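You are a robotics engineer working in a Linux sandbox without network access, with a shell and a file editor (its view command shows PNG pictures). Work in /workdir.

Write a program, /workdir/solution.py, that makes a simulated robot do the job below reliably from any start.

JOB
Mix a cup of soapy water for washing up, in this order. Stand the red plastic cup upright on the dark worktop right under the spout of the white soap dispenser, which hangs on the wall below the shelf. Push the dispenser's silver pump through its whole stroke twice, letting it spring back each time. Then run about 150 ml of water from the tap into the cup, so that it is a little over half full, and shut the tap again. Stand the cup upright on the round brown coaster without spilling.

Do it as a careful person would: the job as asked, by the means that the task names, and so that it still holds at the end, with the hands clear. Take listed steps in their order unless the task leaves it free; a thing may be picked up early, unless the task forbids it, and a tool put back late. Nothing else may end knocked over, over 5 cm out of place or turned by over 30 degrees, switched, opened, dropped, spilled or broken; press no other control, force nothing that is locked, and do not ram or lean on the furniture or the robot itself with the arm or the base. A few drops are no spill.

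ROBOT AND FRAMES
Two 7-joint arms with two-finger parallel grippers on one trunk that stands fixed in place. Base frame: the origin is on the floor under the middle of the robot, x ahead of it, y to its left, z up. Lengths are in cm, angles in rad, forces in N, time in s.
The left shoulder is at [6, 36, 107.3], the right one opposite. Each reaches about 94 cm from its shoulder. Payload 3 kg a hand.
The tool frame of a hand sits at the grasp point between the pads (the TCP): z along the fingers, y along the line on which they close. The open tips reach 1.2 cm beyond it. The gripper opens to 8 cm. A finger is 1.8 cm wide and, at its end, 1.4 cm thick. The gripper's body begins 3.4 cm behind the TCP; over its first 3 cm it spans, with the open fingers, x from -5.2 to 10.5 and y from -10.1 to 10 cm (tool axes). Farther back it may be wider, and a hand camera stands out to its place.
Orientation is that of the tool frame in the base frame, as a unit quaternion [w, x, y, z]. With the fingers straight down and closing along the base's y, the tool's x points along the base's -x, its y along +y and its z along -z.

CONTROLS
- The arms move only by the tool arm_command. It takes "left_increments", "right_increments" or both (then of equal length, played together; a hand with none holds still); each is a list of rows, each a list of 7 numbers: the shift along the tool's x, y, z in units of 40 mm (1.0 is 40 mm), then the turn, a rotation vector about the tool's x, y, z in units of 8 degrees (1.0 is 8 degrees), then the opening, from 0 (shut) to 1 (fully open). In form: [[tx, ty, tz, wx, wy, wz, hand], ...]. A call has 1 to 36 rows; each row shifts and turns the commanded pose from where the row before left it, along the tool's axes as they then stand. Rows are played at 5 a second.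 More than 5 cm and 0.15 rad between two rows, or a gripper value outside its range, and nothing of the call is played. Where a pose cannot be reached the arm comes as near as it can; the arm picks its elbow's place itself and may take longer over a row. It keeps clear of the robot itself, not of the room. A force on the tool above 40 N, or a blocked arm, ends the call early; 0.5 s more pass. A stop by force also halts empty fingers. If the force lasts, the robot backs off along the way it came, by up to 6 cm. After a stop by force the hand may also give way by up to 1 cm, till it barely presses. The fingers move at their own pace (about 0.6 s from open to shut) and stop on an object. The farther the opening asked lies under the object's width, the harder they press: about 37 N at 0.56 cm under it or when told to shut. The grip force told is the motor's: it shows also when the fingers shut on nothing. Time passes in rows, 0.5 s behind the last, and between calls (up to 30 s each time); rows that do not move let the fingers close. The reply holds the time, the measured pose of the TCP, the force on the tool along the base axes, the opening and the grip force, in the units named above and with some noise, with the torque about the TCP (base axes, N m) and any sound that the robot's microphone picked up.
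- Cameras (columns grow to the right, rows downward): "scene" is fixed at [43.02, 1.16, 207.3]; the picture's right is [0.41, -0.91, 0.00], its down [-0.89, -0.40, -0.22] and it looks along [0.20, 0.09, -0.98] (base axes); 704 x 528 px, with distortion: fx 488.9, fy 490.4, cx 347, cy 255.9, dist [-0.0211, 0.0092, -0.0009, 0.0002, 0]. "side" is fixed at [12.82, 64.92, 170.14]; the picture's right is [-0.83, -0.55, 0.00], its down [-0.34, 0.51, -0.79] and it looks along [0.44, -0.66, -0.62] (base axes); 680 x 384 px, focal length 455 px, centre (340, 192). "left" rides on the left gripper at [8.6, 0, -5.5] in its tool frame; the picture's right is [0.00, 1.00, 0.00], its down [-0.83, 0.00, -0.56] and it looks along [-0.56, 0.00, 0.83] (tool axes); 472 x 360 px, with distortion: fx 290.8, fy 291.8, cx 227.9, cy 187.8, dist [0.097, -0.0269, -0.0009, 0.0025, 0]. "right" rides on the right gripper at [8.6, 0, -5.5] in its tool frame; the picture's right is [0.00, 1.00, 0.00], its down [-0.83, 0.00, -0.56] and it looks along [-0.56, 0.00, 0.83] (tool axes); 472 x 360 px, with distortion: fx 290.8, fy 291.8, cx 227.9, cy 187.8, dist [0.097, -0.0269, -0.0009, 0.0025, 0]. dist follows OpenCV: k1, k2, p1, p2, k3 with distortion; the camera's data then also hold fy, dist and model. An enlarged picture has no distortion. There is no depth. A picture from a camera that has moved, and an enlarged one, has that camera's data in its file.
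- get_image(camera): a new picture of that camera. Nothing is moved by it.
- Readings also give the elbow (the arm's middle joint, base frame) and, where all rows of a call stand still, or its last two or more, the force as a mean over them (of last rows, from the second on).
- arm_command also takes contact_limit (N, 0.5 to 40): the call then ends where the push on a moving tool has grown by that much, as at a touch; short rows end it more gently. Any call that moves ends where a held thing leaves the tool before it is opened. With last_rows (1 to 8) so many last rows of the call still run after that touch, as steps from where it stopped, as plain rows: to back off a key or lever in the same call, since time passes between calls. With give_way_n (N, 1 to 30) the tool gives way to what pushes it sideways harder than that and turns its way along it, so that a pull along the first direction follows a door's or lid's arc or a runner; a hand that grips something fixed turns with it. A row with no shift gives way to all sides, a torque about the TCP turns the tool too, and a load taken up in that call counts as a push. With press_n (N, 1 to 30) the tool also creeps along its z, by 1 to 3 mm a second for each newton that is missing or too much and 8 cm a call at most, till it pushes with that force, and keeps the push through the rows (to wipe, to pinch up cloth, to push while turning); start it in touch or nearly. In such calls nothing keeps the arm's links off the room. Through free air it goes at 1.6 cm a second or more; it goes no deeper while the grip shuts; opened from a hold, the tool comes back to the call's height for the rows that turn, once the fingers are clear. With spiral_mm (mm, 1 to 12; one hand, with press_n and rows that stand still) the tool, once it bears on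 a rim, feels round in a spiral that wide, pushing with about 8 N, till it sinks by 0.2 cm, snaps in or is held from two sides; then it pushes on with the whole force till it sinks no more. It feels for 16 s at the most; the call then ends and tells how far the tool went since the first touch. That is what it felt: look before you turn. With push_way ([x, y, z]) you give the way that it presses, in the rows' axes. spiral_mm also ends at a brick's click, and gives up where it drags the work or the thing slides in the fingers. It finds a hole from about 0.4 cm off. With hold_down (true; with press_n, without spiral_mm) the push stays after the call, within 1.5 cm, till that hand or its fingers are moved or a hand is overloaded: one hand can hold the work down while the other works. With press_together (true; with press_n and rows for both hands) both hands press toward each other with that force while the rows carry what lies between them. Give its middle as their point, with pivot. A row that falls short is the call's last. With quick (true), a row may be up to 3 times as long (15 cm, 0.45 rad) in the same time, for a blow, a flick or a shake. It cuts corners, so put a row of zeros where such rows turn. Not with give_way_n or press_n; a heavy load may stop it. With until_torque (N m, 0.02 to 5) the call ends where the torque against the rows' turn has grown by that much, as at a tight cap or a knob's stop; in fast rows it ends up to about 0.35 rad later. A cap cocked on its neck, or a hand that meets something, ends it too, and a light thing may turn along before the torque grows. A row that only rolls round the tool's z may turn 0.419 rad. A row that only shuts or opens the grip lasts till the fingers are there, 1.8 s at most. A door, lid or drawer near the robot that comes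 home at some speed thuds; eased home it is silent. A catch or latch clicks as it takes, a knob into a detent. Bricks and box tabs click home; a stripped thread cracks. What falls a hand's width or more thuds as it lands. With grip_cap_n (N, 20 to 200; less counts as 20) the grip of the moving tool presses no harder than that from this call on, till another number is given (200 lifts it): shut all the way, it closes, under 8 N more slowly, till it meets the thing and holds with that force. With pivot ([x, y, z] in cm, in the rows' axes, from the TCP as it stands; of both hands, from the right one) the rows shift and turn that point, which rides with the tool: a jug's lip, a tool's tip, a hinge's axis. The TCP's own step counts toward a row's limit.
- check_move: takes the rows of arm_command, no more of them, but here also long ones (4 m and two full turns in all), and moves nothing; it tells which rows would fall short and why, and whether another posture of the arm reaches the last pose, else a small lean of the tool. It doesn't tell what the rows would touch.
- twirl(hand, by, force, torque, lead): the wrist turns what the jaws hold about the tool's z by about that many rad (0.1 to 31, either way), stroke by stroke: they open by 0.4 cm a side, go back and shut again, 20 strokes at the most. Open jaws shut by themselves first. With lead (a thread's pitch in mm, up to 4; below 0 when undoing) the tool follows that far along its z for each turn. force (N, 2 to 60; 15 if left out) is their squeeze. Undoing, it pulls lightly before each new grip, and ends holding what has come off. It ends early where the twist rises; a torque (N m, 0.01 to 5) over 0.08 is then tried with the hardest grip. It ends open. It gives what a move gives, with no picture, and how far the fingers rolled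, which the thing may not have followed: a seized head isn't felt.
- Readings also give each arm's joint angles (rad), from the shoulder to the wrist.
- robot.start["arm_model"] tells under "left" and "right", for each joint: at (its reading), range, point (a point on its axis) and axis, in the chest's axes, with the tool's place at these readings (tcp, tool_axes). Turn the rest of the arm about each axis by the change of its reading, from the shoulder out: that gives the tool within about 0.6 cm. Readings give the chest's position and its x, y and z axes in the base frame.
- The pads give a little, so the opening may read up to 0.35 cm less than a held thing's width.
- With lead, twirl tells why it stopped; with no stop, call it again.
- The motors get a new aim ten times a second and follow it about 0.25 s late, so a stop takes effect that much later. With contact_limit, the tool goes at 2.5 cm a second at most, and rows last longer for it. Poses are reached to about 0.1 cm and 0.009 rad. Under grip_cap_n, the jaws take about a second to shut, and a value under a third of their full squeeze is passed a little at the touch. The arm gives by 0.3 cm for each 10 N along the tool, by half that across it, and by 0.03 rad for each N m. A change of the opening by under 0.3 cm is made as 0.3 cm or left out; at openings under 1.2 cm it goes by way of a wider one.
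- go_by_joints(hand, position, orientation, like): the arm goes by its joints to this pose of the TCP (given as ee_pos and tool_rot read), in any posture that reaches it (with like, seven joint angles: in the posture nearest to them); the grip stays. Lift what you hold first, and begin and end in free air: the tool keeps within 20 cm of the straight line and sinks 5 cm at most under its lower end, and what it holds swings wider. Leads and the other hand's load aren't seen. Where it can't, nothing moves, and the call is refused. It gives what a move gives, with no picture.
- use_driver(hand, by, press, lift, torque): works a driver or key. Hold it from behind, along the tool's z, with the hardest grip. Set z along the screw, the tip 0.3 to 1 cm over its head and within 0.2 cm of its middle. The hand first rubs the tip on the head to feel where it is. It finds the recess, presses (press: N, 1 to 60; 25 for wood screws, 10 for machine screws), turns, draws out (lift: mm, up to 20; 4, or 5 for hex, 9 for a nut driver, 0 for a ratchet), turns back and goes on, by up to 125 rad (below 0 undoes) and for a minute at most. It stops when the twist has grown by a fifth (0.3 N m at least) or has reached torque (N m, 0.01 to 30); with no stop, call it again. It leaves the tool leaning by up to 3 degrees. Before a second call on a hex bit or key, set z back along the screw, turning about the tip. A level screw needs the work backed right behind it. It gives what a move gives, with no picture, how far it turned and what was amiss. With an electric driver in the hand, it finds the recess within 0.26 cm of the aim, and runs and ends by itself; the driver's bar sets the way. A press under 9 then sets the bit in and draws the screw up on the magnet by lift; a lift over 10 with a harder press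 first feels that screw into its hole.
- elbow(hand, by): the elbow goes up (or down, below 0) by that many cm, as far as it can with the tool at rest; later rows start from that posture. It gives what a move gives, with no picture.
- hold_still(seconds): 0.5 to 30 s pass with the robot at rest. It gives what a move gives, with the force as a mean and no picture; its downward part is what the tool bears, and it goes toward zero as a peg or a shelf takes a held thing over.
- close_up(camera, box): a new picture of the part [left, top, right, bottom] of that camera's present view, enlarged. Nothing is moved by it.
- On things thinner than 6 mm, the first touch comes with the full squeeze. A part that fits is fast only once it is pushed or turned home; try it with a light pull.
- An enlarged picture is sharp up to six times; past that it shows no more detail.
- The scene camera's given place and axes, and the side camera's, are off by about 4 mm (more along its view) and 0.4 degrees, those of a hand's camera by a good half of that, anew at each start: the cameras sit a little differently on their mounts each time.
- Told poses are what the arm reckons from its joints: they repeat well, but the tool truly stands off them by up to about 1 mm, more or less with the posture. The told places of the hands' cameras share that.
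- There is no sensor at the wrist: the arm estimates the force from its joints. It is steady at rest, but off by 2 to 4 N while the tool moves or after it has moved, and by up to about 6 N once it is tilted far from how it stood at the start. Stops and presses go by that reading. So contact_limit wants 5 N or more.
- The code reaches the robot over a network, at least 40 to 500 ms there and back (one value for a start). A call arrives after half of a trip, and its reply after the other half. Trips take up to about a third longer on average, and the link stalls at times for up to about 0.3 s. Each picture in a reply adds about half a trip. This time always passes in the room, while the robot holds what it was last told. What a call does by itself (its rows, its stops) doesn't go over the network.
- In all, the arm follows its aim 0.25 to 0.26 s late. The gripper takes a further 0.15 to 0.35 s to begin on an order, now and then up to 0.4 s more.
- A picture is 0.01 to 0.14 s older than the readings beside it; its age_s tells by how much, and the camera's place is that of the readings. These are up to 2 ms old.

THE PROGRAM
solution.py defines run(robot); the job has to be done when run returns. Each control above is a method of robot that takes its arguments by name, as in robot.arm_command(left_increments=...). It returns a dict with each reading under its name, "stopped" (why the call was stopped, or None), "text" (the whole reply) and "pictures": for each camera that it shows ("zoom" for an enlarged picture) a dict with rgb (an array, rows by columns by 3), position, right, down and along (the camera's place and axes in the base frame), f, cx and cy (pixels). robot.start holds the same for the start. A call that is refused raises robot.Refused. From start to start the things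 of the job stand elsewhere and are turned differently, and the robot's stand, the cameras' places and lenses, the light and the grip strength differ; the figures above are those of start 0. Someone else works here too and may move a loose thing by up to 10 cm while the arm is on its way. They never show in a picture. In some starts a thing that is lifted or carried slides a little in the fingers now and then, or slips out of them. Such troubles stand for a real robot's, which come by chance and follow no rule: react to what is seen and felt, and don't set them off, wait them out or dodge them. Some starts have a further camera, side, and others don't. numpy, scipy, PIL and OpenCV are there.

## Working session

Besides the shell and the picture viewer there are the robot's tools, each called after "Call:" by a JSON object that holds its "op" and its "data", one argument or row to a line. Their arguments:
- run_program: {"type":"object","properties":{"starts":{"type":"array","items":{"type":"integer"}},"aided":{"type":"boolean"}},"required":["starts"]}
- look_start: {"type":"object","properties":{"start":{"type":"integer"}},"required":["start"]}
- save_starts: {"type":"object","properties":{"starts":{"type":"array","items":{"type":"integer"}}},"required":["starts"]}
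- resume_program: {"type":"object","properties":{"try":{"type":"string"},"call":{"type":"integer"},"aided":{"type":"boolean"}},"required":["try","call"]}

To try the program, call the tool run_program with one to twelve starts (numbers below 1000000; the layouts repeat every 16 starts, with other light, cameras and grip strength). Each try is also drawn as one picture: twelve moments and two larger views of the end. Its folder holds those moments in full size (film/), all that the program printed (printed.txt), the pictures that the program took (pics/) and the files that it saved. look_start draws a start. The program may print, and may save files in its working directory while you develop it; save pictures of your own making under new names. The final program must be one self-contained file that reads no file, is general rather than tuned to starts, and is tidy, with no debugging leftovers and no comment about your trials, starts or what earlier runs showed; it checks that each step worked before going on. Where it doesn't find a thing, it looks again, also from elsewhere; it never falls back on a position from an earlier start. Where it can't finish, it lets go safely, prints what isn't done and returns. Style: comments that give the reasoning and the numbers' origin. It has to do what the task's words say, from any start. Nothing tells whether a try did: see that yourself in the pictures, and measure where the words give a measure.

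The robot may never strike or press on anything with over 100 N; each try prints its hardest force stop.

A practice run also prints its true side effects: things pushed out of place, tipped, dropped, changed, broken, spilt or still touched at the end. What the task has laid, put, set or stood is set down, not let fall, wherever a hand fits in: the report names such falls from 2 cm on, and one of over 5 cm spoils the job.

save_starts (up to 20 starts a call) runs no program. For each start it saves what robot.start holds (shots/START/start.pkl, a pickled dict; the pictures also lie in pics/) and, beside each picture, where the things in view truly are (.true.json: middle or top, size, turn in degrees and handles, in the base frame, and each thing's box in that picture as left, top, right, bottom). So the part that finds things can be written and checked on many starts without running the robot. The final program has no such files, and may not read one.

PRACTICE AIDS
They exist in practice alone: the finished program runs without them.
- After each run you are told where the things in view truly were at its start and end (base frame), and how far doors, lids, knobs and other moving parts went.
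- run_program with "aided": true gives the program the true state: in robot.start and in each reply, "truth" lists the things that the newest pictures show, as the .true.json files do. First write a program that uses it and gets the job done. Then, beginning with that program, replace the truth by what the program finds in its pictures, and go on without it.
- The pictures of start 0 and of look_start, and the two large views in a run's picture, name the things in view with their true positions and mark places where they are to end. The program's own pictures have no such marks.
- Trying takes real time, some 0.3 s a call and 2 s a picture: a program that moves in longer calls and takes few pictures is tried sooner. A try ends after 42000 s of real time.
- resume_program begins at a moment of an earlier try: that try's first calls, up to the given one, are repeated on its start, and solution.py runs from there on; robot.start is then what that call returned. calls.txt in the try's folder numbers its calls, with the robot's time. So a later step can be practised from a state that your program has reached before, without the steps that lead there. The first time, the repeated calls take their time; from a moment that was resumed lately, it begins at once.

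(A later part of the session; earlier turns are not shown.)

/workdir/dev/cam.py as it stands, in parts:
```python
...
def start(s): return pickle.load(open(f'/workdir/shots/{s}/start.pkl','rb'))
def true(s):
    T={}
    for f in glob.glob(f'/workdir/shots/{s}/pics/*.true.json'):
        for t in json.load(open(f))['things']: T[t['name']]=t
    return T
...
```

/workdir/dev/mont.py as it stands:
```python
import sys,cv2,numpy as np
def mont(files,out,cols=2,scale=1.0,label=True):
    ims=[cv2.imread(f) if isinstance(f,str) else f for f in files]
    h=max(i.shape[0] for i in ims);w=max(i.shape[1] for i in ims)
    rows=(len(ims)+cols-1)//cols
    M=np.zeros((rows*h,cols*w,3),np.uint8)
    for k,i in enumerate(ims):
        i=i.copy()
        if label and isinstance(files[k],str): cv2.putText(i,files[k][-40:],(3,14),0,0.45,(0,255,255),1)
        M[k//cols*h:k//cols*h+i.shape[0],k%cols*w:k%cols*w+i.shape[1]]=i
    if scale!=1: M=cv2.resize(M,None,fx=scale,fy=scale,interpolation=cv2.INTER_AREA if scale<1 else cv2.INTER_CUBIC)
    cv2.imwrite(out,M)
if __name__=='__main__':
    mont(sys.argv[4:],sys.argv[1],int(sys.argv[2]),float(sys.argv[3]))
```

Call:
{"op": "save_starts", "data": {
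  "starts": [16,17,18,19,20,21,22,23,24,25,26,27,28,29,30,31]
}}

```text
shots/16: start.pkl, pics/000_scene.true.json, pics/000_right.true.json, pics/000_left.true.json, pics/000_side.true.json
shots/17: start.pkl, pics/000_scene.true.json, pics/000_right.true.json, pics/000_left.true.json, pics/000_side.true.json
shots/18: start.pkl, pics/000_scene.true.json, pics/000_right.true.json, pics/000_left.true.json, pics/000_side.true.json
shots/19: start.pkl, pics/000_scene.true.json, pics/000_right.true.json, pics/000_left.true.json, pics/000_side.true.json
shots/20: start.pkl, pics/000_scene.true.json, pics/000_right.true.json, pics/000_left.true.json, pics/000_side.true.json
shots/21: start.pkl, pics/000_scene.true.json, pics/000_right.true.json, pics/000_left.true.json, pics/000_side.true.json
shots/22: start.pkl, pics/000_scene.true.json, pics/000_right.true.json, pics/000_left.true.json, pics/000_side.true.json
shots/23: start.pkl, pics/000_scene.true.json, pics/000_right.true.json, pics/000_left.true.json, pics/000_side.true.json
shots/24: start.pkl, pics/000_scene.true.json, pics/000_right.true.json, pics/000_left.true.json, pics/000_side.true.json
shots/25: start.pkl, pics/000_scene.true.json, pics/000_right.true.json, pics/000_left.true.json, pics/000_side.true.json
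shots/26: start.pkl, pics/000_scene.true.json, pics/000_right.true.json, pics/000_left.true.json, pics/000_side.true.json
shots/27: start.pkl, pics/000_scene.true.json, pics/000_right.true.json, pics/000_left.true.json, pics/000_side.true.json
shots/28: start.pkl, pics/000_scene.true.json, pics/000_right.true.json, pics/000_left.true.json, pics/000_side.true.json
shots/29: start.pkl, pics/000_scene.true.json, pics/000_right.true.json, pics/000_left.true.json, pics/000_side.true.json
shots/30: start.pkl, pics/000_scene.true.json, pics/000_right.true.json, pics/000_left.true.json, pics/000_side.true.json
shots/31: start.pkl, pics/000_scene.true.json, pics/000_right.true.json, pics/000_left.true.json, pics/000_side.true.json
```

```bash
cd /workdir/dev; python3 - <<'E'
from cam import *
for s in range(16,32):
    T=true(s); U=true(s-16); d=start(s)
    print(s,'side' in d['pictures'],[T[n]['centre']==U[n]['centre'] for n in('plastic cup','coaster') if n in T],d['left_ee_pos'],d['right_ee_pos'],d['pictures']['scene']['position'],d['pictures']['left']['f'],d['pictures']['left']['cx'])
E
```

```text
16 True [True, True] [45.44, 27.87, 139.57] [32.68, -7.68, 142.11] [ 38.77 -11.21 205.43] 290.8 227.9
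17 True [True, True] [48.97, 28.58, 137.09] [30.65, -13.62, 145.88] [ 51.17 -25.78 200.11] 290.8 227.9
18 True [True, True] [43.52, 21.3, 137.65] [39.16, -12.33, 140.19] [ 63.9  -21.31 201.49] 290.8 227.9
19 True [True, True] [43.29, 21.9, 138.02] [38.62, -13.99, 143.24] [ 55.19 -27.86 202.11] 290.8 227.9
20 True [True, True] [45.98, 31.01, 141.07] [40.72, -5.24, 135.04] [ 64.36 -18.93 202.22] 290.8 227.9
21 True [True, True] [45.13, 32.05, 137.68] [33.28, -4.68, 142.97] [ 36.33   1.53 209.96] 290.8 227.9
22 True [True, True] [38.57, 14.08, 141.53] [38.56, -14.04, 140.77] [ 27.81 -26.93 207.25] 290.8 227.9
23 True [True, True] [49.24, 28.01, 137.24] [39.0, -12.68, 140.17] [ 40.52   2.31 212.  ] 290.8 227.9
24 True [True, True] [55.97, 33.52, 135.04] [45.15, -17.85, 139.94] [ 30.97  -1.75 209.03] 290.8 227.9
25 True [True, True] [49.03, 33.12, 135.13] [47.39, -10.45, 137.17] [ 37.93  15.46 207.47] 290.8 227.9
26 True [True, True] [46.81, 26.1, 135.82] [50.19, -17.69, 135.05] [ 75.85 -41.49 232.99] 290.8 227.9
27 True [True, True] [35.7, 20.33, 145.51] [48.41, -18.57, 135.19] [ 30.92  17.08 206.89] 290.8 227.9
28 True [True, True] [41.87, 24.43, 140.72] [40.38, -7.28, 137.25] [ 38.67  -8.48 206.51] 290.8 227.9
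29 True [True, True] [38.48, 29.68, 142.32] [33.13, -5.27, 144.27] [ 28.67 -10.31 209.46] 290.8 227.9
30 True [True, True] [46.91, 31.63, 135.97] [47.97, -7.16, 135.13] [ 25.97  15.79 205.78] 290.8 227.9
31 True [True, True] [49.93, 33.28, 140.75] [33.36, -4.02, 142.05] [ 63.2  -40.5  234.66] 290.8 227.9
```

```bash
cd /workdir/dev; cat > pads.py <<'E'
from cam import *
from mont import mont
def pads(p):
    g=cv2.GaussianBlur(p['rgb'].astype(np.float32).mean(2),(0,0),1.2); out=[]; vis=p['rgb'].copy()
    for u0,u1 in((15,150),(305,440)):
        w=g[235:,u0:u1]; dark,light=np.percentile(w,[7,60])
        m=cv2.morphologyEx((w<(dark+light)/2).astype(np.uint8),cv2.MORPH_OPEN,cv2.getStructuringElement(cv2.MORPH_ELLIPSE,(11,11)))
        n,l,st,c=cv2.connectedComponentsWithStats(m); k=1+np.argmax(st[1:,4]); out.append([c[k,0]+u0,c[k,1]+235,st[k,4]])
        vis[235:,u0:u1][l==k,0]=255
    return np.array(out).ravel(),vis
if __name__=='__main__':
    A={'left':[],'right':[]};V=[]
    for s in sorted(int(p.split('/')[-1]) for p in glob.glob('/workdir/shots/*')):
        d=start(s)
        for h in A:
            a,v=pads(d['pictures'][h]); A[h].append(a); V.append(v[230:,:,::-1].copy())
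    np.set_printoptions(suppress=True,precision=2)
    for h in A: a=np.array(A[h]); print(h,a.mean(0),a.std(0),a.min(0),a.max(0))
    a=np.array(A['left']+A['right']); print(len(a),a.mean(0)); sep=a[:,3]-a[:,0]; print('area/sep2',(a[:,2]/sep**2).std()/(a[:,2]/sep**2).mean(),(a[:,5]/sep**2).std()/(a[:,5]/sep**2).mean(),sep.std(),(a[:,1]-a[:,4]).std())
    print(np.corrcoef(np.array(A['left'])[:,0],np.array(A['right'])[:,0])[0,1])
    mont(V[32:64],'m1.jpg',4,0.8)
E
python3 pads.py
```

```text
left [  87.96  308.76 3592.47  371.06  309.2  3609.19] [  5.86   5.36 300.21   6.62   4.93 263.35] [  74.42  298.52 2900.    352.55  298.19 3066.  ] [ 100.83  321.61 4274.    386.94  320.89 4209.  ]
right [  86.28  309.07 3664.94  371.64  306.21 3827.47] [  8.14   6.53 426.27   6.69  13.43 628.31] [  66.11  287.85 3058.    355.95  251.91 3171.  ] [ 102.1   321.83 5337.    383.34  321.16 6389.  ]
64 [  87.12  308.92 3628.7   371.35  307.71 3718.33]
area/sep2 0.06763069479979517 0.12813887110711664 9.496935830856424 8.360186948953451
0.10062138131730708
```

View /workdir/dev/m1.jpg

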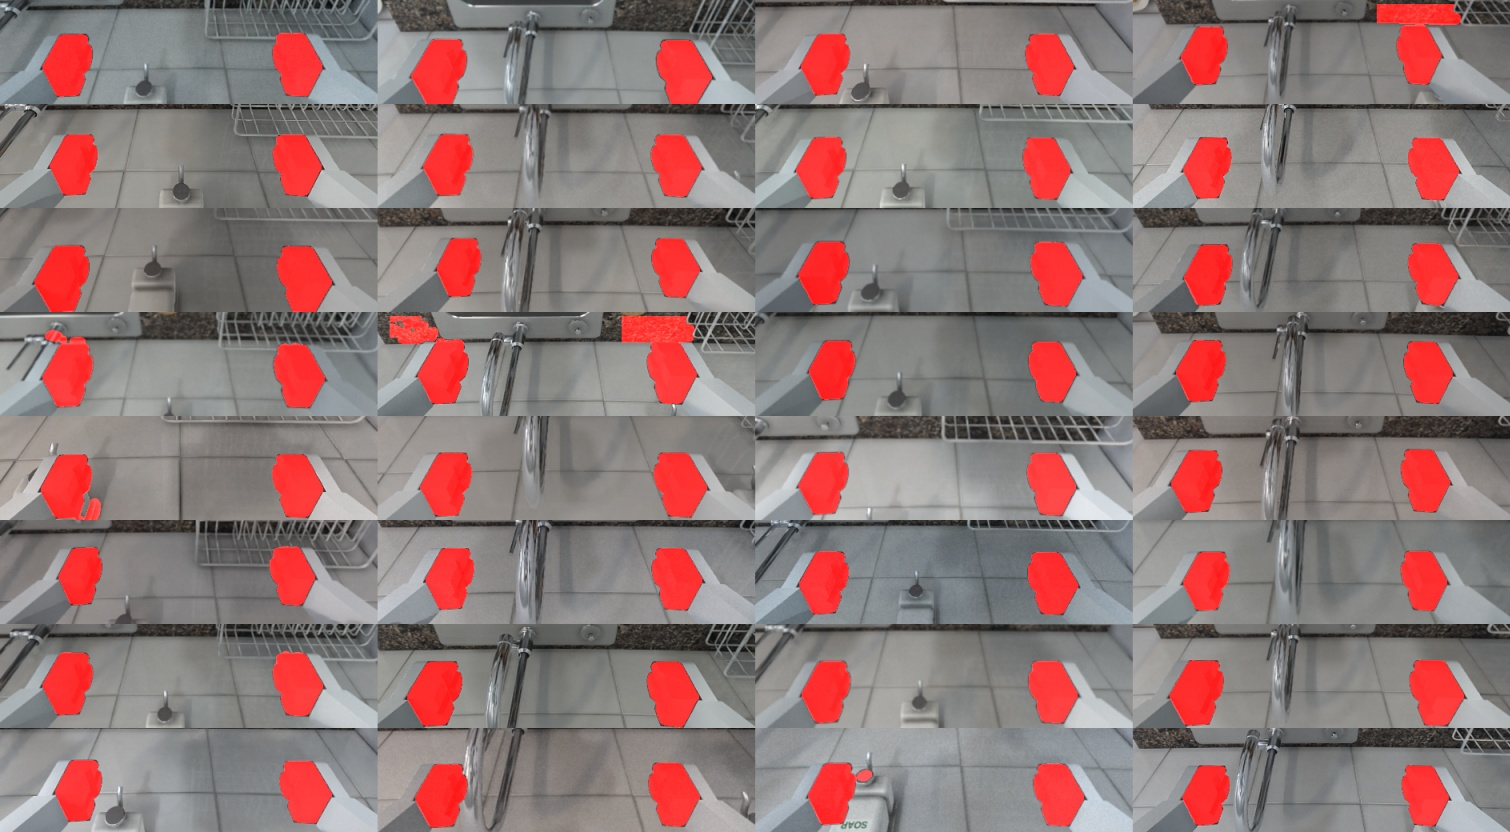

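```bash
mkdir -p /workdir/src; cd /workdir/src; cat > 10_head.py <<'E'
"""Mix a cup of soapy water: two strokes of soap, 150 ml from the tap, then onto the coaster.

The left hand carries the cup and works the pump; the right hand keeps watch and works the tap.
Everything is placed from the pictures. Lengths are in cm, forces in N, named angles in degrees.
"""
import cv2
import numpy as np
from scipy.ndimage import gaussian_filter1d
from scipy.optimize import least_squares
from scipy.spatial.transform import Rotation

UP = np.array([0.0, 0.0, 1.0])

# Sizes of the things, measured in the cameras' pictures. Round things are (height, radius) rings.
WORKTOP = 91.0
CUP = ((0.0, 2.7), (0.3, 2.9), (10.0, 3.7))
COASTER = ((0.0, 5.0), (0.6, 5.0))
SINK_DEPTH, SINK_WIDTH = 50.8, 54.0

# The kitchen frame has its origin under the tap, x toward the wall and y to the left.
SINK_BACK = 4.7                             # the tap stands on the sink's middle line, this far from its back


class NotDone(Exception):
    """A step could not be carried out."""


E
cat > 20_vision.py <<'E'
# ---------------------------------------------------------------- geometry

def turn(axis, degrees):
    return Rotation.from_rotvec(np.radians(degrees) * np.asarray(axis, float)).as_matrix()


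def level(heading):
    return turn(UP, heading)[:, 0]


def apart(a, b):
    """Distance between two points as seen from above."""
    return float(np.hypot(a[0] - b[0], a[1] - b[1]))


def rings(foot, shape, axes=np.eye(3)):
    """Points on the rings of a round thing."""
    t = np.linspace(0, 2 * np.pi, 72, endpoint=False)
    return foot + np.vstack([np.column_stack([r * np.cos(t), r * np.sin(t), 0 * t + h]) for h, r in shape]) @ axes.T


class Kitchen:
    """The kitchen frame within the base frame; heights are the same in both."""

    def __init__(self, origin, yaw):
        self.origin, self.yaw, self.axes = np.array([origin[0], origin[1], 0.0]), yaw, turn(UP, yaw)

    def base(self, points):
        return self.origin + np.asarray(points, float) @ self.axes.T

    def local(self, points):
        return (np.asarray(points, float) - self.origin) @ self.axes


class View:
    """A picture with its camera. shift corrects the camera's place, along the picture's axes."""

    def __init__(self, picture, shift=(0, 0, 0)):
        self.rgb = np.asarray(picture["rgb"], np.float32)
        self.grey = self.rgb.mean(axis=2)
        self.axes = np.array([picture["right"], picture["down"], picture["along"]], float)
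        self.eye = np.asarray(picture["position"], float) + np.asarray(shift, float) @ self.axes
        self.focal = np.array([picture["f"], picture.get("fy", picture["f"])], float)
        self.centre = np.array([picture["cx"], picture["cy"]], float)
        self.dist = np.asarray(picture.get("dist", np.zeros(5)), float)
        self.size = np.array(self.grey.shape[::-1])

    def project(self, points):
        """Pixels of base-frame points. The lens formula only holds near the picture, so it is capped."""
        c = (np.asarray(points, float) - self.eye) @ self.axes.T
        x, y = (c[..., i] / np.maximum(c[..., 2], 0.5) for i in (0, 1))
        k1, k2, p1, p2, k3 = self.dist
        r2 = np.minimum(x * x + y * y, 1.5)
        gain = 1 + r2 * (k1 + r2 * (k2 + r2 * k3)) + 2 * np.clip(p1 * y + p2 * x, -0.01, 0.01)
        return np.stack([x * gain + p2 * r2, y * gain + p1 * r2], axis=-1) * self.focal + self.centre

    def ray(self, pixel):
        seen = ((np.asarray(pixel, float) - self.centre) / self.focal).reshape(1, 1, 2)
        way = np.append(cv2.undistortPoints(seen, np.eye(3), self.dist), 1) @ self.axes
        return way / np.linalg.norm(way)

    def on_plane(self, pixel, point, normal):
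        way = self.ray(pixel)
        return self.eye + way * ((point - self.eye) @ normal) / (way @ normal)

    def shows(self, pixels, margin=0):
        return np.all((pixels >= margin) & (pixels <= self.size - 1 - margin), axis=-1)

    def sample(self, image, points, outside=0.0):
        """The image's values at a two-dimensional array of base-frame points."""
        pixels = np.clip(self.project(points), -9, 9999).astype(np.float32)
        return cv2.remap(np.asarray(image, np.float32), pixels, None, cv2.INTER_LINEAR, borderValue=outside)

    def colours(self, blur):
        """Red, green and blue, freed of the camera's colour cast: the bright things here are white or steel."""
        rgb = cv2.GaussianBlur(self.rgb, (0, 0), blur) + 1
        pale = rgb[rgb.min(axis=2) > 0.72 * rgb.max(axis=2)]
        if len(pale) > 500:
            pale = pale[pale[:, 1] >= np.percentile(pale[:, 1], 80)]
            rgb /= np.median(pale / pale[:, 1:2], axis=0)
        return rgb[..., 0], rgb[..., 1], rgb[..., 2]


# ---------------------------------------------------------------- finding things

def cleaned(mask, close, open_):
    mask = mask.astype(np.uint8)
    for operation, size in ((cv2.MORPH_CLOSE, close), (cv2.MORPH_OPEN, open_)):
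        mask = cv2.morphologyEx(mask, operation, cv2.getStructuringElement(cv2.MORPH_ELLIPSE, (size, size)))
    return mask


def red_mask(view):
    r, g, b = view.colours(1.0)
    return cleaned((r > 1.55 * g + 2) & (r > 1.45 * b) & (r - g > 2.5 * (g - b)), 5, 5)


def cork_mask(view):
    r, g, b = view.colours(1.5)
    return cleaned((r > 1.62 * b + 3) & (g > 1.25 * b) & (r > 1.17 * g) & (r < 1.7 * g), 5, 5)


def green_mask(view):
    r, g, b = view.colours(1.5)
    return cleaned((g > 1.3 * r + 3) & (g > 1.15 * b), 3, 5)


def outlines(mask, least_area):
    """Outlines of the mask's largest patches."""
    found = cv2.findContours(mask, cv2.RETR_EXTERNAL, cv2.CHAIN_APPROX_NONE)[0]
    found = sorted((c for c in found if cv2.contourArea(c) > least_area), key=cv2.contourArea, reverse=True)
    return [c[:, 0].astype(float) for c in found[:5]]


def silhouette(view, points):
    return cv2.convexHull(view.project(points).astype(np.float32))[:, 0].astype(float)


def beyond(polygon, pixels):
    """How far each pixel lies outside a convex polygon (below 0 inside)."""
    sides = np.roll(polygon, -1, axis=0) - polygon
    normals = np.column_stack([sides[:, 1], -sides[:, 0]]) / (np.linalg.norm(sides, axis=1)[:, None] + 1e-9)
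    return (pixels @ normals.T - (polygon * normals).sum(axis=1)).max(axis=1)


def fit_outline(view, pixels, model, guess, prior=0.0):
    """Fit the silhouette of model(parameters) to outline pixels.

    Where something hides a part of the thing, the outline runs inside the silhouette; the robust
    loss passes over that. Returns the parameters, the share of the silhouette's round that the
    outline follows, and the share of the outline that sticks out of it.
    """
    pixels = pixels[view.shows(pixels, 3)]
    if len(pixels) < 20:
        return guess, 0.0, 1.0
    stride = 1 + len(pixels) // 300
    some, fitted = pixels[::stride], np.array(guess, float)

    def misses(values):         # an outline pixel's centre lies half a pixel inside the edge
        return np.append(beyond(silhouette(view, model(values)), some) + 0.5, prior * (values - guess))

    def slopes(values):         # steps wide enough for the hull's single precision
        return np.column_stack([(misses(values + step) - misses(values - step)) / 0.02
                                for step in 0.01 * np.eye(len(values))])

    span = np.ptp(view.project(model(fitted)), axis=0).min()
    slack = float(np.clip(0.025 * span, 1.5, 4.0))
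    for scale in (4 * slack, 0.6 * slack):
        fitted = least_squares(misses, fitted, slopes, loss="cauchy", f_scale=scale, xtol=1e-5, max_nfev=20).x
    polygon = silhouette(view, model(fitted))
    miss = beyond(polygon, pixels) + 0.5
    round_ = np.abs(np.roll(polygon, -1, axis=0) - polygon).max(axis=1).sum()
    return fitted, (np.abs(miss) < slack).sum() / round_, (miss > 2.5 * slack).mean()


def find_standing(view, mask, shape, height, kitchen, least_share):
    """The foot of an upright round thing on the worktop beside the sink, or None."""
    patches = outlines(mask, 60)
    best, best_share = None, least_share
    for patch in patches:
        guess = view.on_plane(patch.mean(axis=0), (height + shape[-1][0] / 2) * UP, UP)
        if view.eye[2] < height + 2.5 * shape[-1][0]:
            # From low down the foot's near edge tells the range better than the middle does.
            edge = view.on_plane(patch[np.argmin(patch @ view.axes[:2, 2])], height * UP, UP)
            way = view.ray(patch.mean(axis=0)) * [1, 1, 0]
            guess = view.eye + way / np.linalg.norm(way) * (apart(edge, view.eye) + shape[0][1])
        x, y, _ = kitchen.local(guess)
        if not (-65 < x < 12 and SINK_WIDTH / 2 - 6 < y < 90) or (guess - view.eye) @ view.axes[2] < 0:
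            continue

        def model(place):
            return rings(np.append(place, height), shape)

        # Something in front may cut the thing in two, so patches within its span are taken along.
        span = np.ptp(view.project(model(guess[:2])), axis=0).max()
        near = [p for p in patches if np.linalg.norm(p.mean(axis=0) - patch.mean(axis=0)) < span]
        for pixels in [patch] + [np.vstack(near)] * (len(near) > 1):
            place, share, outside = fit_outline(view, pixels, model, guess[:2])
            if share > best_share and outside < 0.2:
                best, best_share = np.append(place, height), share
    return best


def find_cup(view, kitchen, height=WORKTOP):
    return find_standing(view, red_mask(view), CUP, height, kitchen, 0.5)


def find_coaster(view, kitchen, least_share=0.45):
    return find_standing(view, cork_mask(view), COASTER, WORKTOP, kitchen, least_share)


def find_sink(views):
    """The kitchen frame, from the sink's bright rim on the dark worktop, or None."""
    cell = 0.25
    xs, ys = np.arange(5, 120, cell), np.arange(-85, 55, cell)
    grid = np.stack(np.meshgrid(xs, ys, WORKTOP + 0.2, indexing="ij"), axis=-1)[:, :, 0]
    bright = np.zeros(grid.shape[:2], np.float32)
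    for view in views:
        shade = np.log(cv2.medianBlur(view.grey, 3) + 5)
        split = np.log(cv2.threshold(np.minimum(view.grey, np.percentile(view.grey, 75)).astype(np.uint8),
                                     0, 1, cv2.THRESH_OTSU)[0] + 5)
        bright += view.sample(np.clip((shade - split) / 0.25, -1, 1), grid) / len(views)
    steps = np.arange(-140, 141) * cell
    offsets = np.stack(np.meshgrid(steps, steps, indexing="ij"), axis=-1)
    best, best_score = None, 0.25
    for yaw in np.arange(-15, 15.1, 0.5):
        out = (np.abs(offsets @ turn(UP, yaw)[:2, :2]) - [SINK_DEPTH / 2, SINK_WIDTH / 2]).max(axis=2)
        rim = (-out * np.exp(-(out / 0.9) ** 2)).astype(np.float32)    # bright within the edge, dark beyond
        _, score, _, (j, i) = cv2.minMaxLoc(cv2.matchTemplate(bright, rim / np.abs(rim).sum(), cv2.TM_CCORR))
        if score > best_score:
            middle = np.array([xs[i + 140], ys[j + 140], 0])
            best, best_score = Kitchen(middle + (SINK_DEPTH / 2 - SINK_BACK) * level(yaw), yaw), score
    if best: best.score = best_score  #DEV
    return best


def camera_shift(view):
    """How far a hand's camera sits off its told place, from its open black pads before a light wall.

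    On a true mount the pads' middles lie 4.5 cm to either side and 9.55 cm deep in the picture,
    3.83 cm under its axis. Returns None if the two dark patches are not shaped like the pads.
    """
    grey = cv2.GaussianBlur(view.grey, (0, 0), 1.2)
    slopes, areas = [], []
    for side in (-4.5, 4.5):
        u, v = view.project(view.eye + np.array([side, 3.83, 9.55]) @ view.axes).astype(int)
        window = grey[v - 70:v + 70, u - 68:u + 68]
        dark = cleaned(window < np.percentile(window, [7, 60]).mean(), 1, 11)
        _, _, stats, middles = cv2.connectedComponentsWithStats(dark)
        if len(stats) < 2:
            return None
        pad = 1 + np.argmax(stats[1:, cv2.CC_STAT_AREA])
        way = view.axes @ view.ray(middles[pad] + [u - 68, v - 70])
        slopes.append(way / way[2])
        areas.append(stats[pad, cv2.CC_STAT_AREA])
    depth = 9.0 / (slopes[1][0] - slopes[0][0])
    if np.abs(np.array(areas) * depth ** 2 / view.focal.prod() / 3.85 - 1).max() > 0.08:    # a pad shows 3.85 cm2
        return None
    return np.array([0, 3.83, 9.55]) - depth * np.mean(slopes, axis=0)


E
cat > ../dev/V.py <<'E'
import glob as _g
from cam import load,start,true
from mont import mont
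for _f in sorted(_g.glob('/workdir/src/[12]*.py')): exec(open(_f).read())
np.set_printoptions(suppress=True,precision=2,linewidth=170)
E
cd ../dev; cat > t1.py <<'E'
from V import *
import time
sh=[];E={'cup':[],'co':[]};ek=[]
for s in range(32):
    d=start(s);T=true(s);P=d['pictures']; t=time.time()
    shift={h:camera_shift(View(P[h])) for h in('left','right')}; sh+=[v for v in shift.values() if v is not None]
    W={c:View(P[c],shift[c] if shift.get(c) is not None else (0,0,0)) for c in('scene','left','right')}
    k=find_sink(list(W.values())); o=np.array(T['spot under the soap dispenser']['top'])+[4.8,-38,-91]; ek.append([*(k.origin-o)[:2],k.yaw,k.score])
    out=''
    for c,v in W.items():
        a=find_cup(v,k); b=find_coaster(v,k)
        out+=' | %5s %5s'%('-' if a is None else '%.2f'%apart(a,T['plastic cup']['centre']),'-' if b is None else '%.2f'%apart(b,T['coaster']['centre']))
    print(s,np.array(ek[-1]),out,'%.1f'%(time.time()-t))
sh=np.array(sh);print(len(sh),sh.mean(0),sh.std(0)); print(np.mean(ek,0),np.std(ek,0))
E
python3 t1.py
```

```text
0 [0.4  0.   0.   0.53]  |  1.12  1.29 |  0.28  0.37 |  0.31  0.49 0.7
1 [ 0.4  -0.5   0.    0.52]  |  0.46  0.32 |  0.11  0.20 |  0.76  0.47 0.7
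2 [-0.1  -0.25  0.    0.57]  |  0.27  0.45 |  0.05  0.10 |  0.26  0.27 0.6
3 [0.15 0.   0.   0.34]  |  1.03  1.24 |  0.08  0.06 |  0.69  0.52 0.6
4 [-0.1  -0.25  0.    0.58]  |  0.25  0.32 |  0.14  0.19 |  0.27  0.49 0.6
5 [-0.35  0.25  0.    0.48]  |  1.16  1.10 |     -  0.39 |     -  0.11 0.6
6 [-0.35 -0.25  0.    0.54]  |  0.67  0.61 |  0.10  0.26 |     -  0.55 0.6
7 [-0.1  -0.5   0.    0.43]  |  0.85  0.85 |     -  0.31 |     -  0.26 0.6
8 [-0.1   0.25  0.    0.48]  |  1.31  1.41 |  0.15  0.28 |  0.12  0.19 0.6
9 [-0.35 -0.25  0.    0.42]  |  0.54  0.71 |  0.32  0.19 |  1.19  1.23 0.6
10 [0.15 0.   0.   0.53]  |  0.25  0.19 |  0.15  0.12 |  0.08  0.11 0.6
11 [-0.1  -0.5   0.    0.51]  |  0.71  0.80 |     -  0.28 |  0.54  0.66 0.6
12 [-0.1   0.25  0.    0.42]  |  1.53  1.61 |  0.40  0.44 |  0.24  0.53 0.6
13 [ 0.15 -0.25  0.    0.47]  |  0.53  0.51 |     -  0.32 |     -  0.33 0.6
14 [0.15 0.   0.   0.44]  |  0.71  0.89 |  0.05  0.10 |  0.42  0.41 0.7
15 [0.15 0.25 0.   0.59]  |  0.52  0.62 |     -  0.22 |  0.13  0.19 0.7
16 [0.4  0.   0.   0.59]  |  0.63  0.71 |  0.17  0.24 |  0.13  0.24 0.6
17 [-0.35  0.    0.    0.39]  |  1.66  1.65 |  0.10  0.06 |  1.25  1.08 0.7
18 [-0.1   0.    0.    0.45]  |  0.56  0.68 |  0.34  0.47 |  0.25  0.31 0.7
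19 [0.15 0.   0.   0.49]  |  0.38  0.41 |  0.20  0.16 |  0.11  0.27 0.7
20 [-0.1  -0.5   0.    0.46]  |  0.45  0.67 |  0.07  0.27 |     -  0.56 0.7
21 [0.15 0.18 0.5  0.56]  |  0.30  0.29 |     -     - |  0.46  0.10 0.7
22 [-0.6  0.   0.   0.5]  |  1.10  1.18 |  0.34  0.44 |  0.60  0.62 0.7
23 [0.15 0.   0.   0.53]  |  0.53  0.50 |     -  0.16 |     -  0.30 0.7
24 [ 0.15 -0.5   0.    0.34]  |  0.53  0.70 |     -  0.40 |     -  0.05 0.6
25 [0.15 0.   0.   0.52]  |  0.49  0.38 |  0.43  0.22 |     -  0.28 0.6
26 [-0.1   0.25  0.    0.43]  |  0.85  0.98 |  0.23  0.30 |  0.42  0.40 0.6
27 [-0.1  -0.5   0.    0.44]  |  0.57  0.43 |  0.19  0.50 |     -  0.50 0.6
28 [-0.35  0.    0.    0.47]  |  0.74  0.78 |  0.36  0.37 |  0.13  0.34 0.6
29 [-0.1   0.    0.    0.47]  |  0.82  0.92 |     -  0.05 |     -  0.07 0.6
30 [-0.1   0.    0.    0.39]  |  0.76  0.75 |     -  0.19 |     -  0.30 0.6
31 [0.15 0.   0.   0.47]  |  1.22  1.32 |     -  0.28 |  0.14  0.06 0.6
60 [-0.03  0.    0.04] [0.15 0.17 0.3 ]
[-0.02 -0.09  0.02  0.48] [0.24 0.24 0.09 0.07]
```

```bash
cd /workdir/src; cat > 30_arm.py <<'E'
# ---------------------------------------------------------------- moving

class Stopped(NotDone):
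    """A move ended early or short of its goal."""


def hand_axes(heading, pitch):
    """Tool axes with the fingers along heading, pitch under the level, and the camera below them."""
    return turn(UP, heading) @ turn([0, 1, 0], 90 + pitch)


def angle_between(a, b):
    return np.degrees(Rotation.from_matrix(a.T @ b).magnitude())


class Arm:
    """One arm. Rows count from the commanded pose, so that is kept in place and axes."""

    def __init__(self, robot, side, readings):
        self.robot, self.side, self.readings = robot, side, readings
        self.opening, self.shift = 1.0, np.zeros(3)
        self.place, self.axes = self.pose()

    def read(self, name):
        return np.array(self.readings[f"{self.side}_{name}"], float)

    def pose(self):
        return self.read("ee_pos"), Rotation.from_quat(np.roll(self.read("tool_rot"), -1)).as_matrix()

    def look(self):
        return View(self.robot.get_image(camera=self.side)["pictures"][self.side], self.shift)

    def rows(self, poses, speed, spin):
        """Rows through the poses at speed (cm/s) and spin (degrees/s), five to the second."""
        place, axes, rows = self.place, self.axes, []
        for goal, goal_axes in poses:
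            twist = np.degrees(Rotation.from_matrix(axes.T @ goal_axes).as_rotvec())
            count = max(1, int(np.ceil(5 * max(np.linalg.norm(goal - place) / speed, np.linalg.norm(twist) / spin))))
            for _ in range(count):
                row = np.concatenate([(goal - place) @ axes / 4, twist / 8]) / count
                rows.append(row.tolist() + [self.opening])
                axes = axes @ turn(twist / count, 1)
            place = goal
        return rows

    def play(self, poses, speed=14.0, spin=35.0, **options):
        """Go through the poses; returns why the robot stopped on the way, or None."""
        rows = self.rows(poses, speed, spin)
        for first in range(0, len(rows), 36):
            options[f"{self.side}_increments"] = rows[first:first + 36]
            self.readings.update(self.robot.arm_command(**options))
            if self.readings["stopped"]:
                self.place, self.axes = self.pose()
                return self.readings["stopped"]
        self.place, self.axes = poses[-1]
        return None

    def move(self, *poses, **options):
        """Go through free air and check the arrival.

        After a touch the robot resets its commanded pose, which shows as a small miss at the end
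        of the next free move. The measured pose is then taken over and the miss made good.
        """
        goal, goal_axes = poses[-1]
        for _ in range(2):
            stop = self.play(poses, **options)
            if stop:
                raise Stopped(f"the {self.side} arm was {stop}")
            place, axes = self.pose()
            if np.linalg.norm(place - goal) < 0.22 and angle_between(axes, goal_axes) < 1:
                return
            self.place, self.axes, poses = place, axes, poses[-1:]
        if np.linalg.norm(place - goal) > 0.5 or angle_between(axes, goal_axes) > 3:
            raise Stopped(f"the {self.side} arm does not reach {goal.round()}")

    def reaches(self, *poses):
        rows = self.rows(poses, speed=60, spin=120)
        return "fall short" not in self.robot.check_move(**{f"{self.side}_increments": rows})["text"]

    def swing(self, place, axes, like):
        """Go by the joints into the posture nearest to like; only for use high in free air."""
        try:
            self.readings.update(self.robot.go_by_joints(
                hand=self.side, position=place.tolist(), like=list(like),
                orientation=np.roll(Rotation.from_matrix(axes).as_quat(), 1).tolist()))
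            self.place, self.axes = self.pose()
        except self.robot.Refused:
            pass
        self.move((place, axes))

    def jaws(self, width, **options):
        """Open or shut the fingers to a width; returns the width that they come to."""
        self.opening = width / 8
        self.play([(self.place, self.axes)], **options)
        return float(self.read("finger_gap"))


E
cat > ../dev/log.py <<'E'

# ---- DEV logging wrapper
import pickle as _pk
class _Spy:
    def __init__(s, r): s.r=r; s.start=r.start; s.Refused=r.Refused; s.log=[]; s.n=0
    def __getattr__(s, name):
        f=getattr(s.r,name)
        def call(**k):
            s.n+=1
            try: rep=f(**k)
            except s.r.Refused as e: print('REFUSED',name,e); raise
            s.log.append((s.n,name,{a:b for a,b in k.items() if 'incre' not in a},{a:b for a,b in rep.items() if a!='pictures'}))
            if rep.get('stopped') and 'as much as was asked' not in rep['stopped']: print('  STOP',s.n,rep['stopped'][:120])
            if 'chest axes' in rep['text']:
                rest=[l for l in rep['text'].split('chest axes')[1].split('\n')[1:] if l and not l.startswith('stop')]
                if rest: print('  NOTE',s.n,rest)
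            return rep
        return call
_run=run
def run(robot):
    global SPY
    SPY=_Spy(robot); np.set_printoptions(suppress=True,precision=2,linewidth=170)
    try: _run(SPY)
    finally: _pk.dump(SPY.log,open('log.pkl','wb'))
E
cd ..; cat src/[123]*.py - dev/log.py > solution.py <<'E'
def run(robot):
    rd=dict(robot.start); L=Arm(robot,'left',rd); R=Arm(robot,'right',rd)
    k=find_sink([View(rd['pictures'][c]) for c in('scene','left','right')])
    P=lambda x,y,z,h,p:(k.base([x,y,z]),hand_axes(h+k.yaw,p))
    R.move(P(-32,-8,138,0,52)); R.shift=camera_shift(R.look()); print(R.shift)
    R.move(P(-32,-8,118,10,52)); R.look()
    R.move(P(-30,-22,118,35,48)); R.look()
    R.move(P(-13,-20.5,111,40,40)); R.look()
    R.move(P(-5.7,-11.4,107.8,40,22)); R.look(); print(R.read('joint angles'))
    R.move(P(-2.5,-8.7,106.1,40,22),speed=5); R.look(); print(R.read('joint angles'))
    L.move(P(-30,38,128,0,50)); L.shift=camera_shift(L.look()); print(L.shift)
    L.move(P(-15,44,124,0,42)); L.look()
    L.move(P(-15,32,124,0,42)); L.look(); print(L.read('joint angles'))
E
```

```text
(no output)
```

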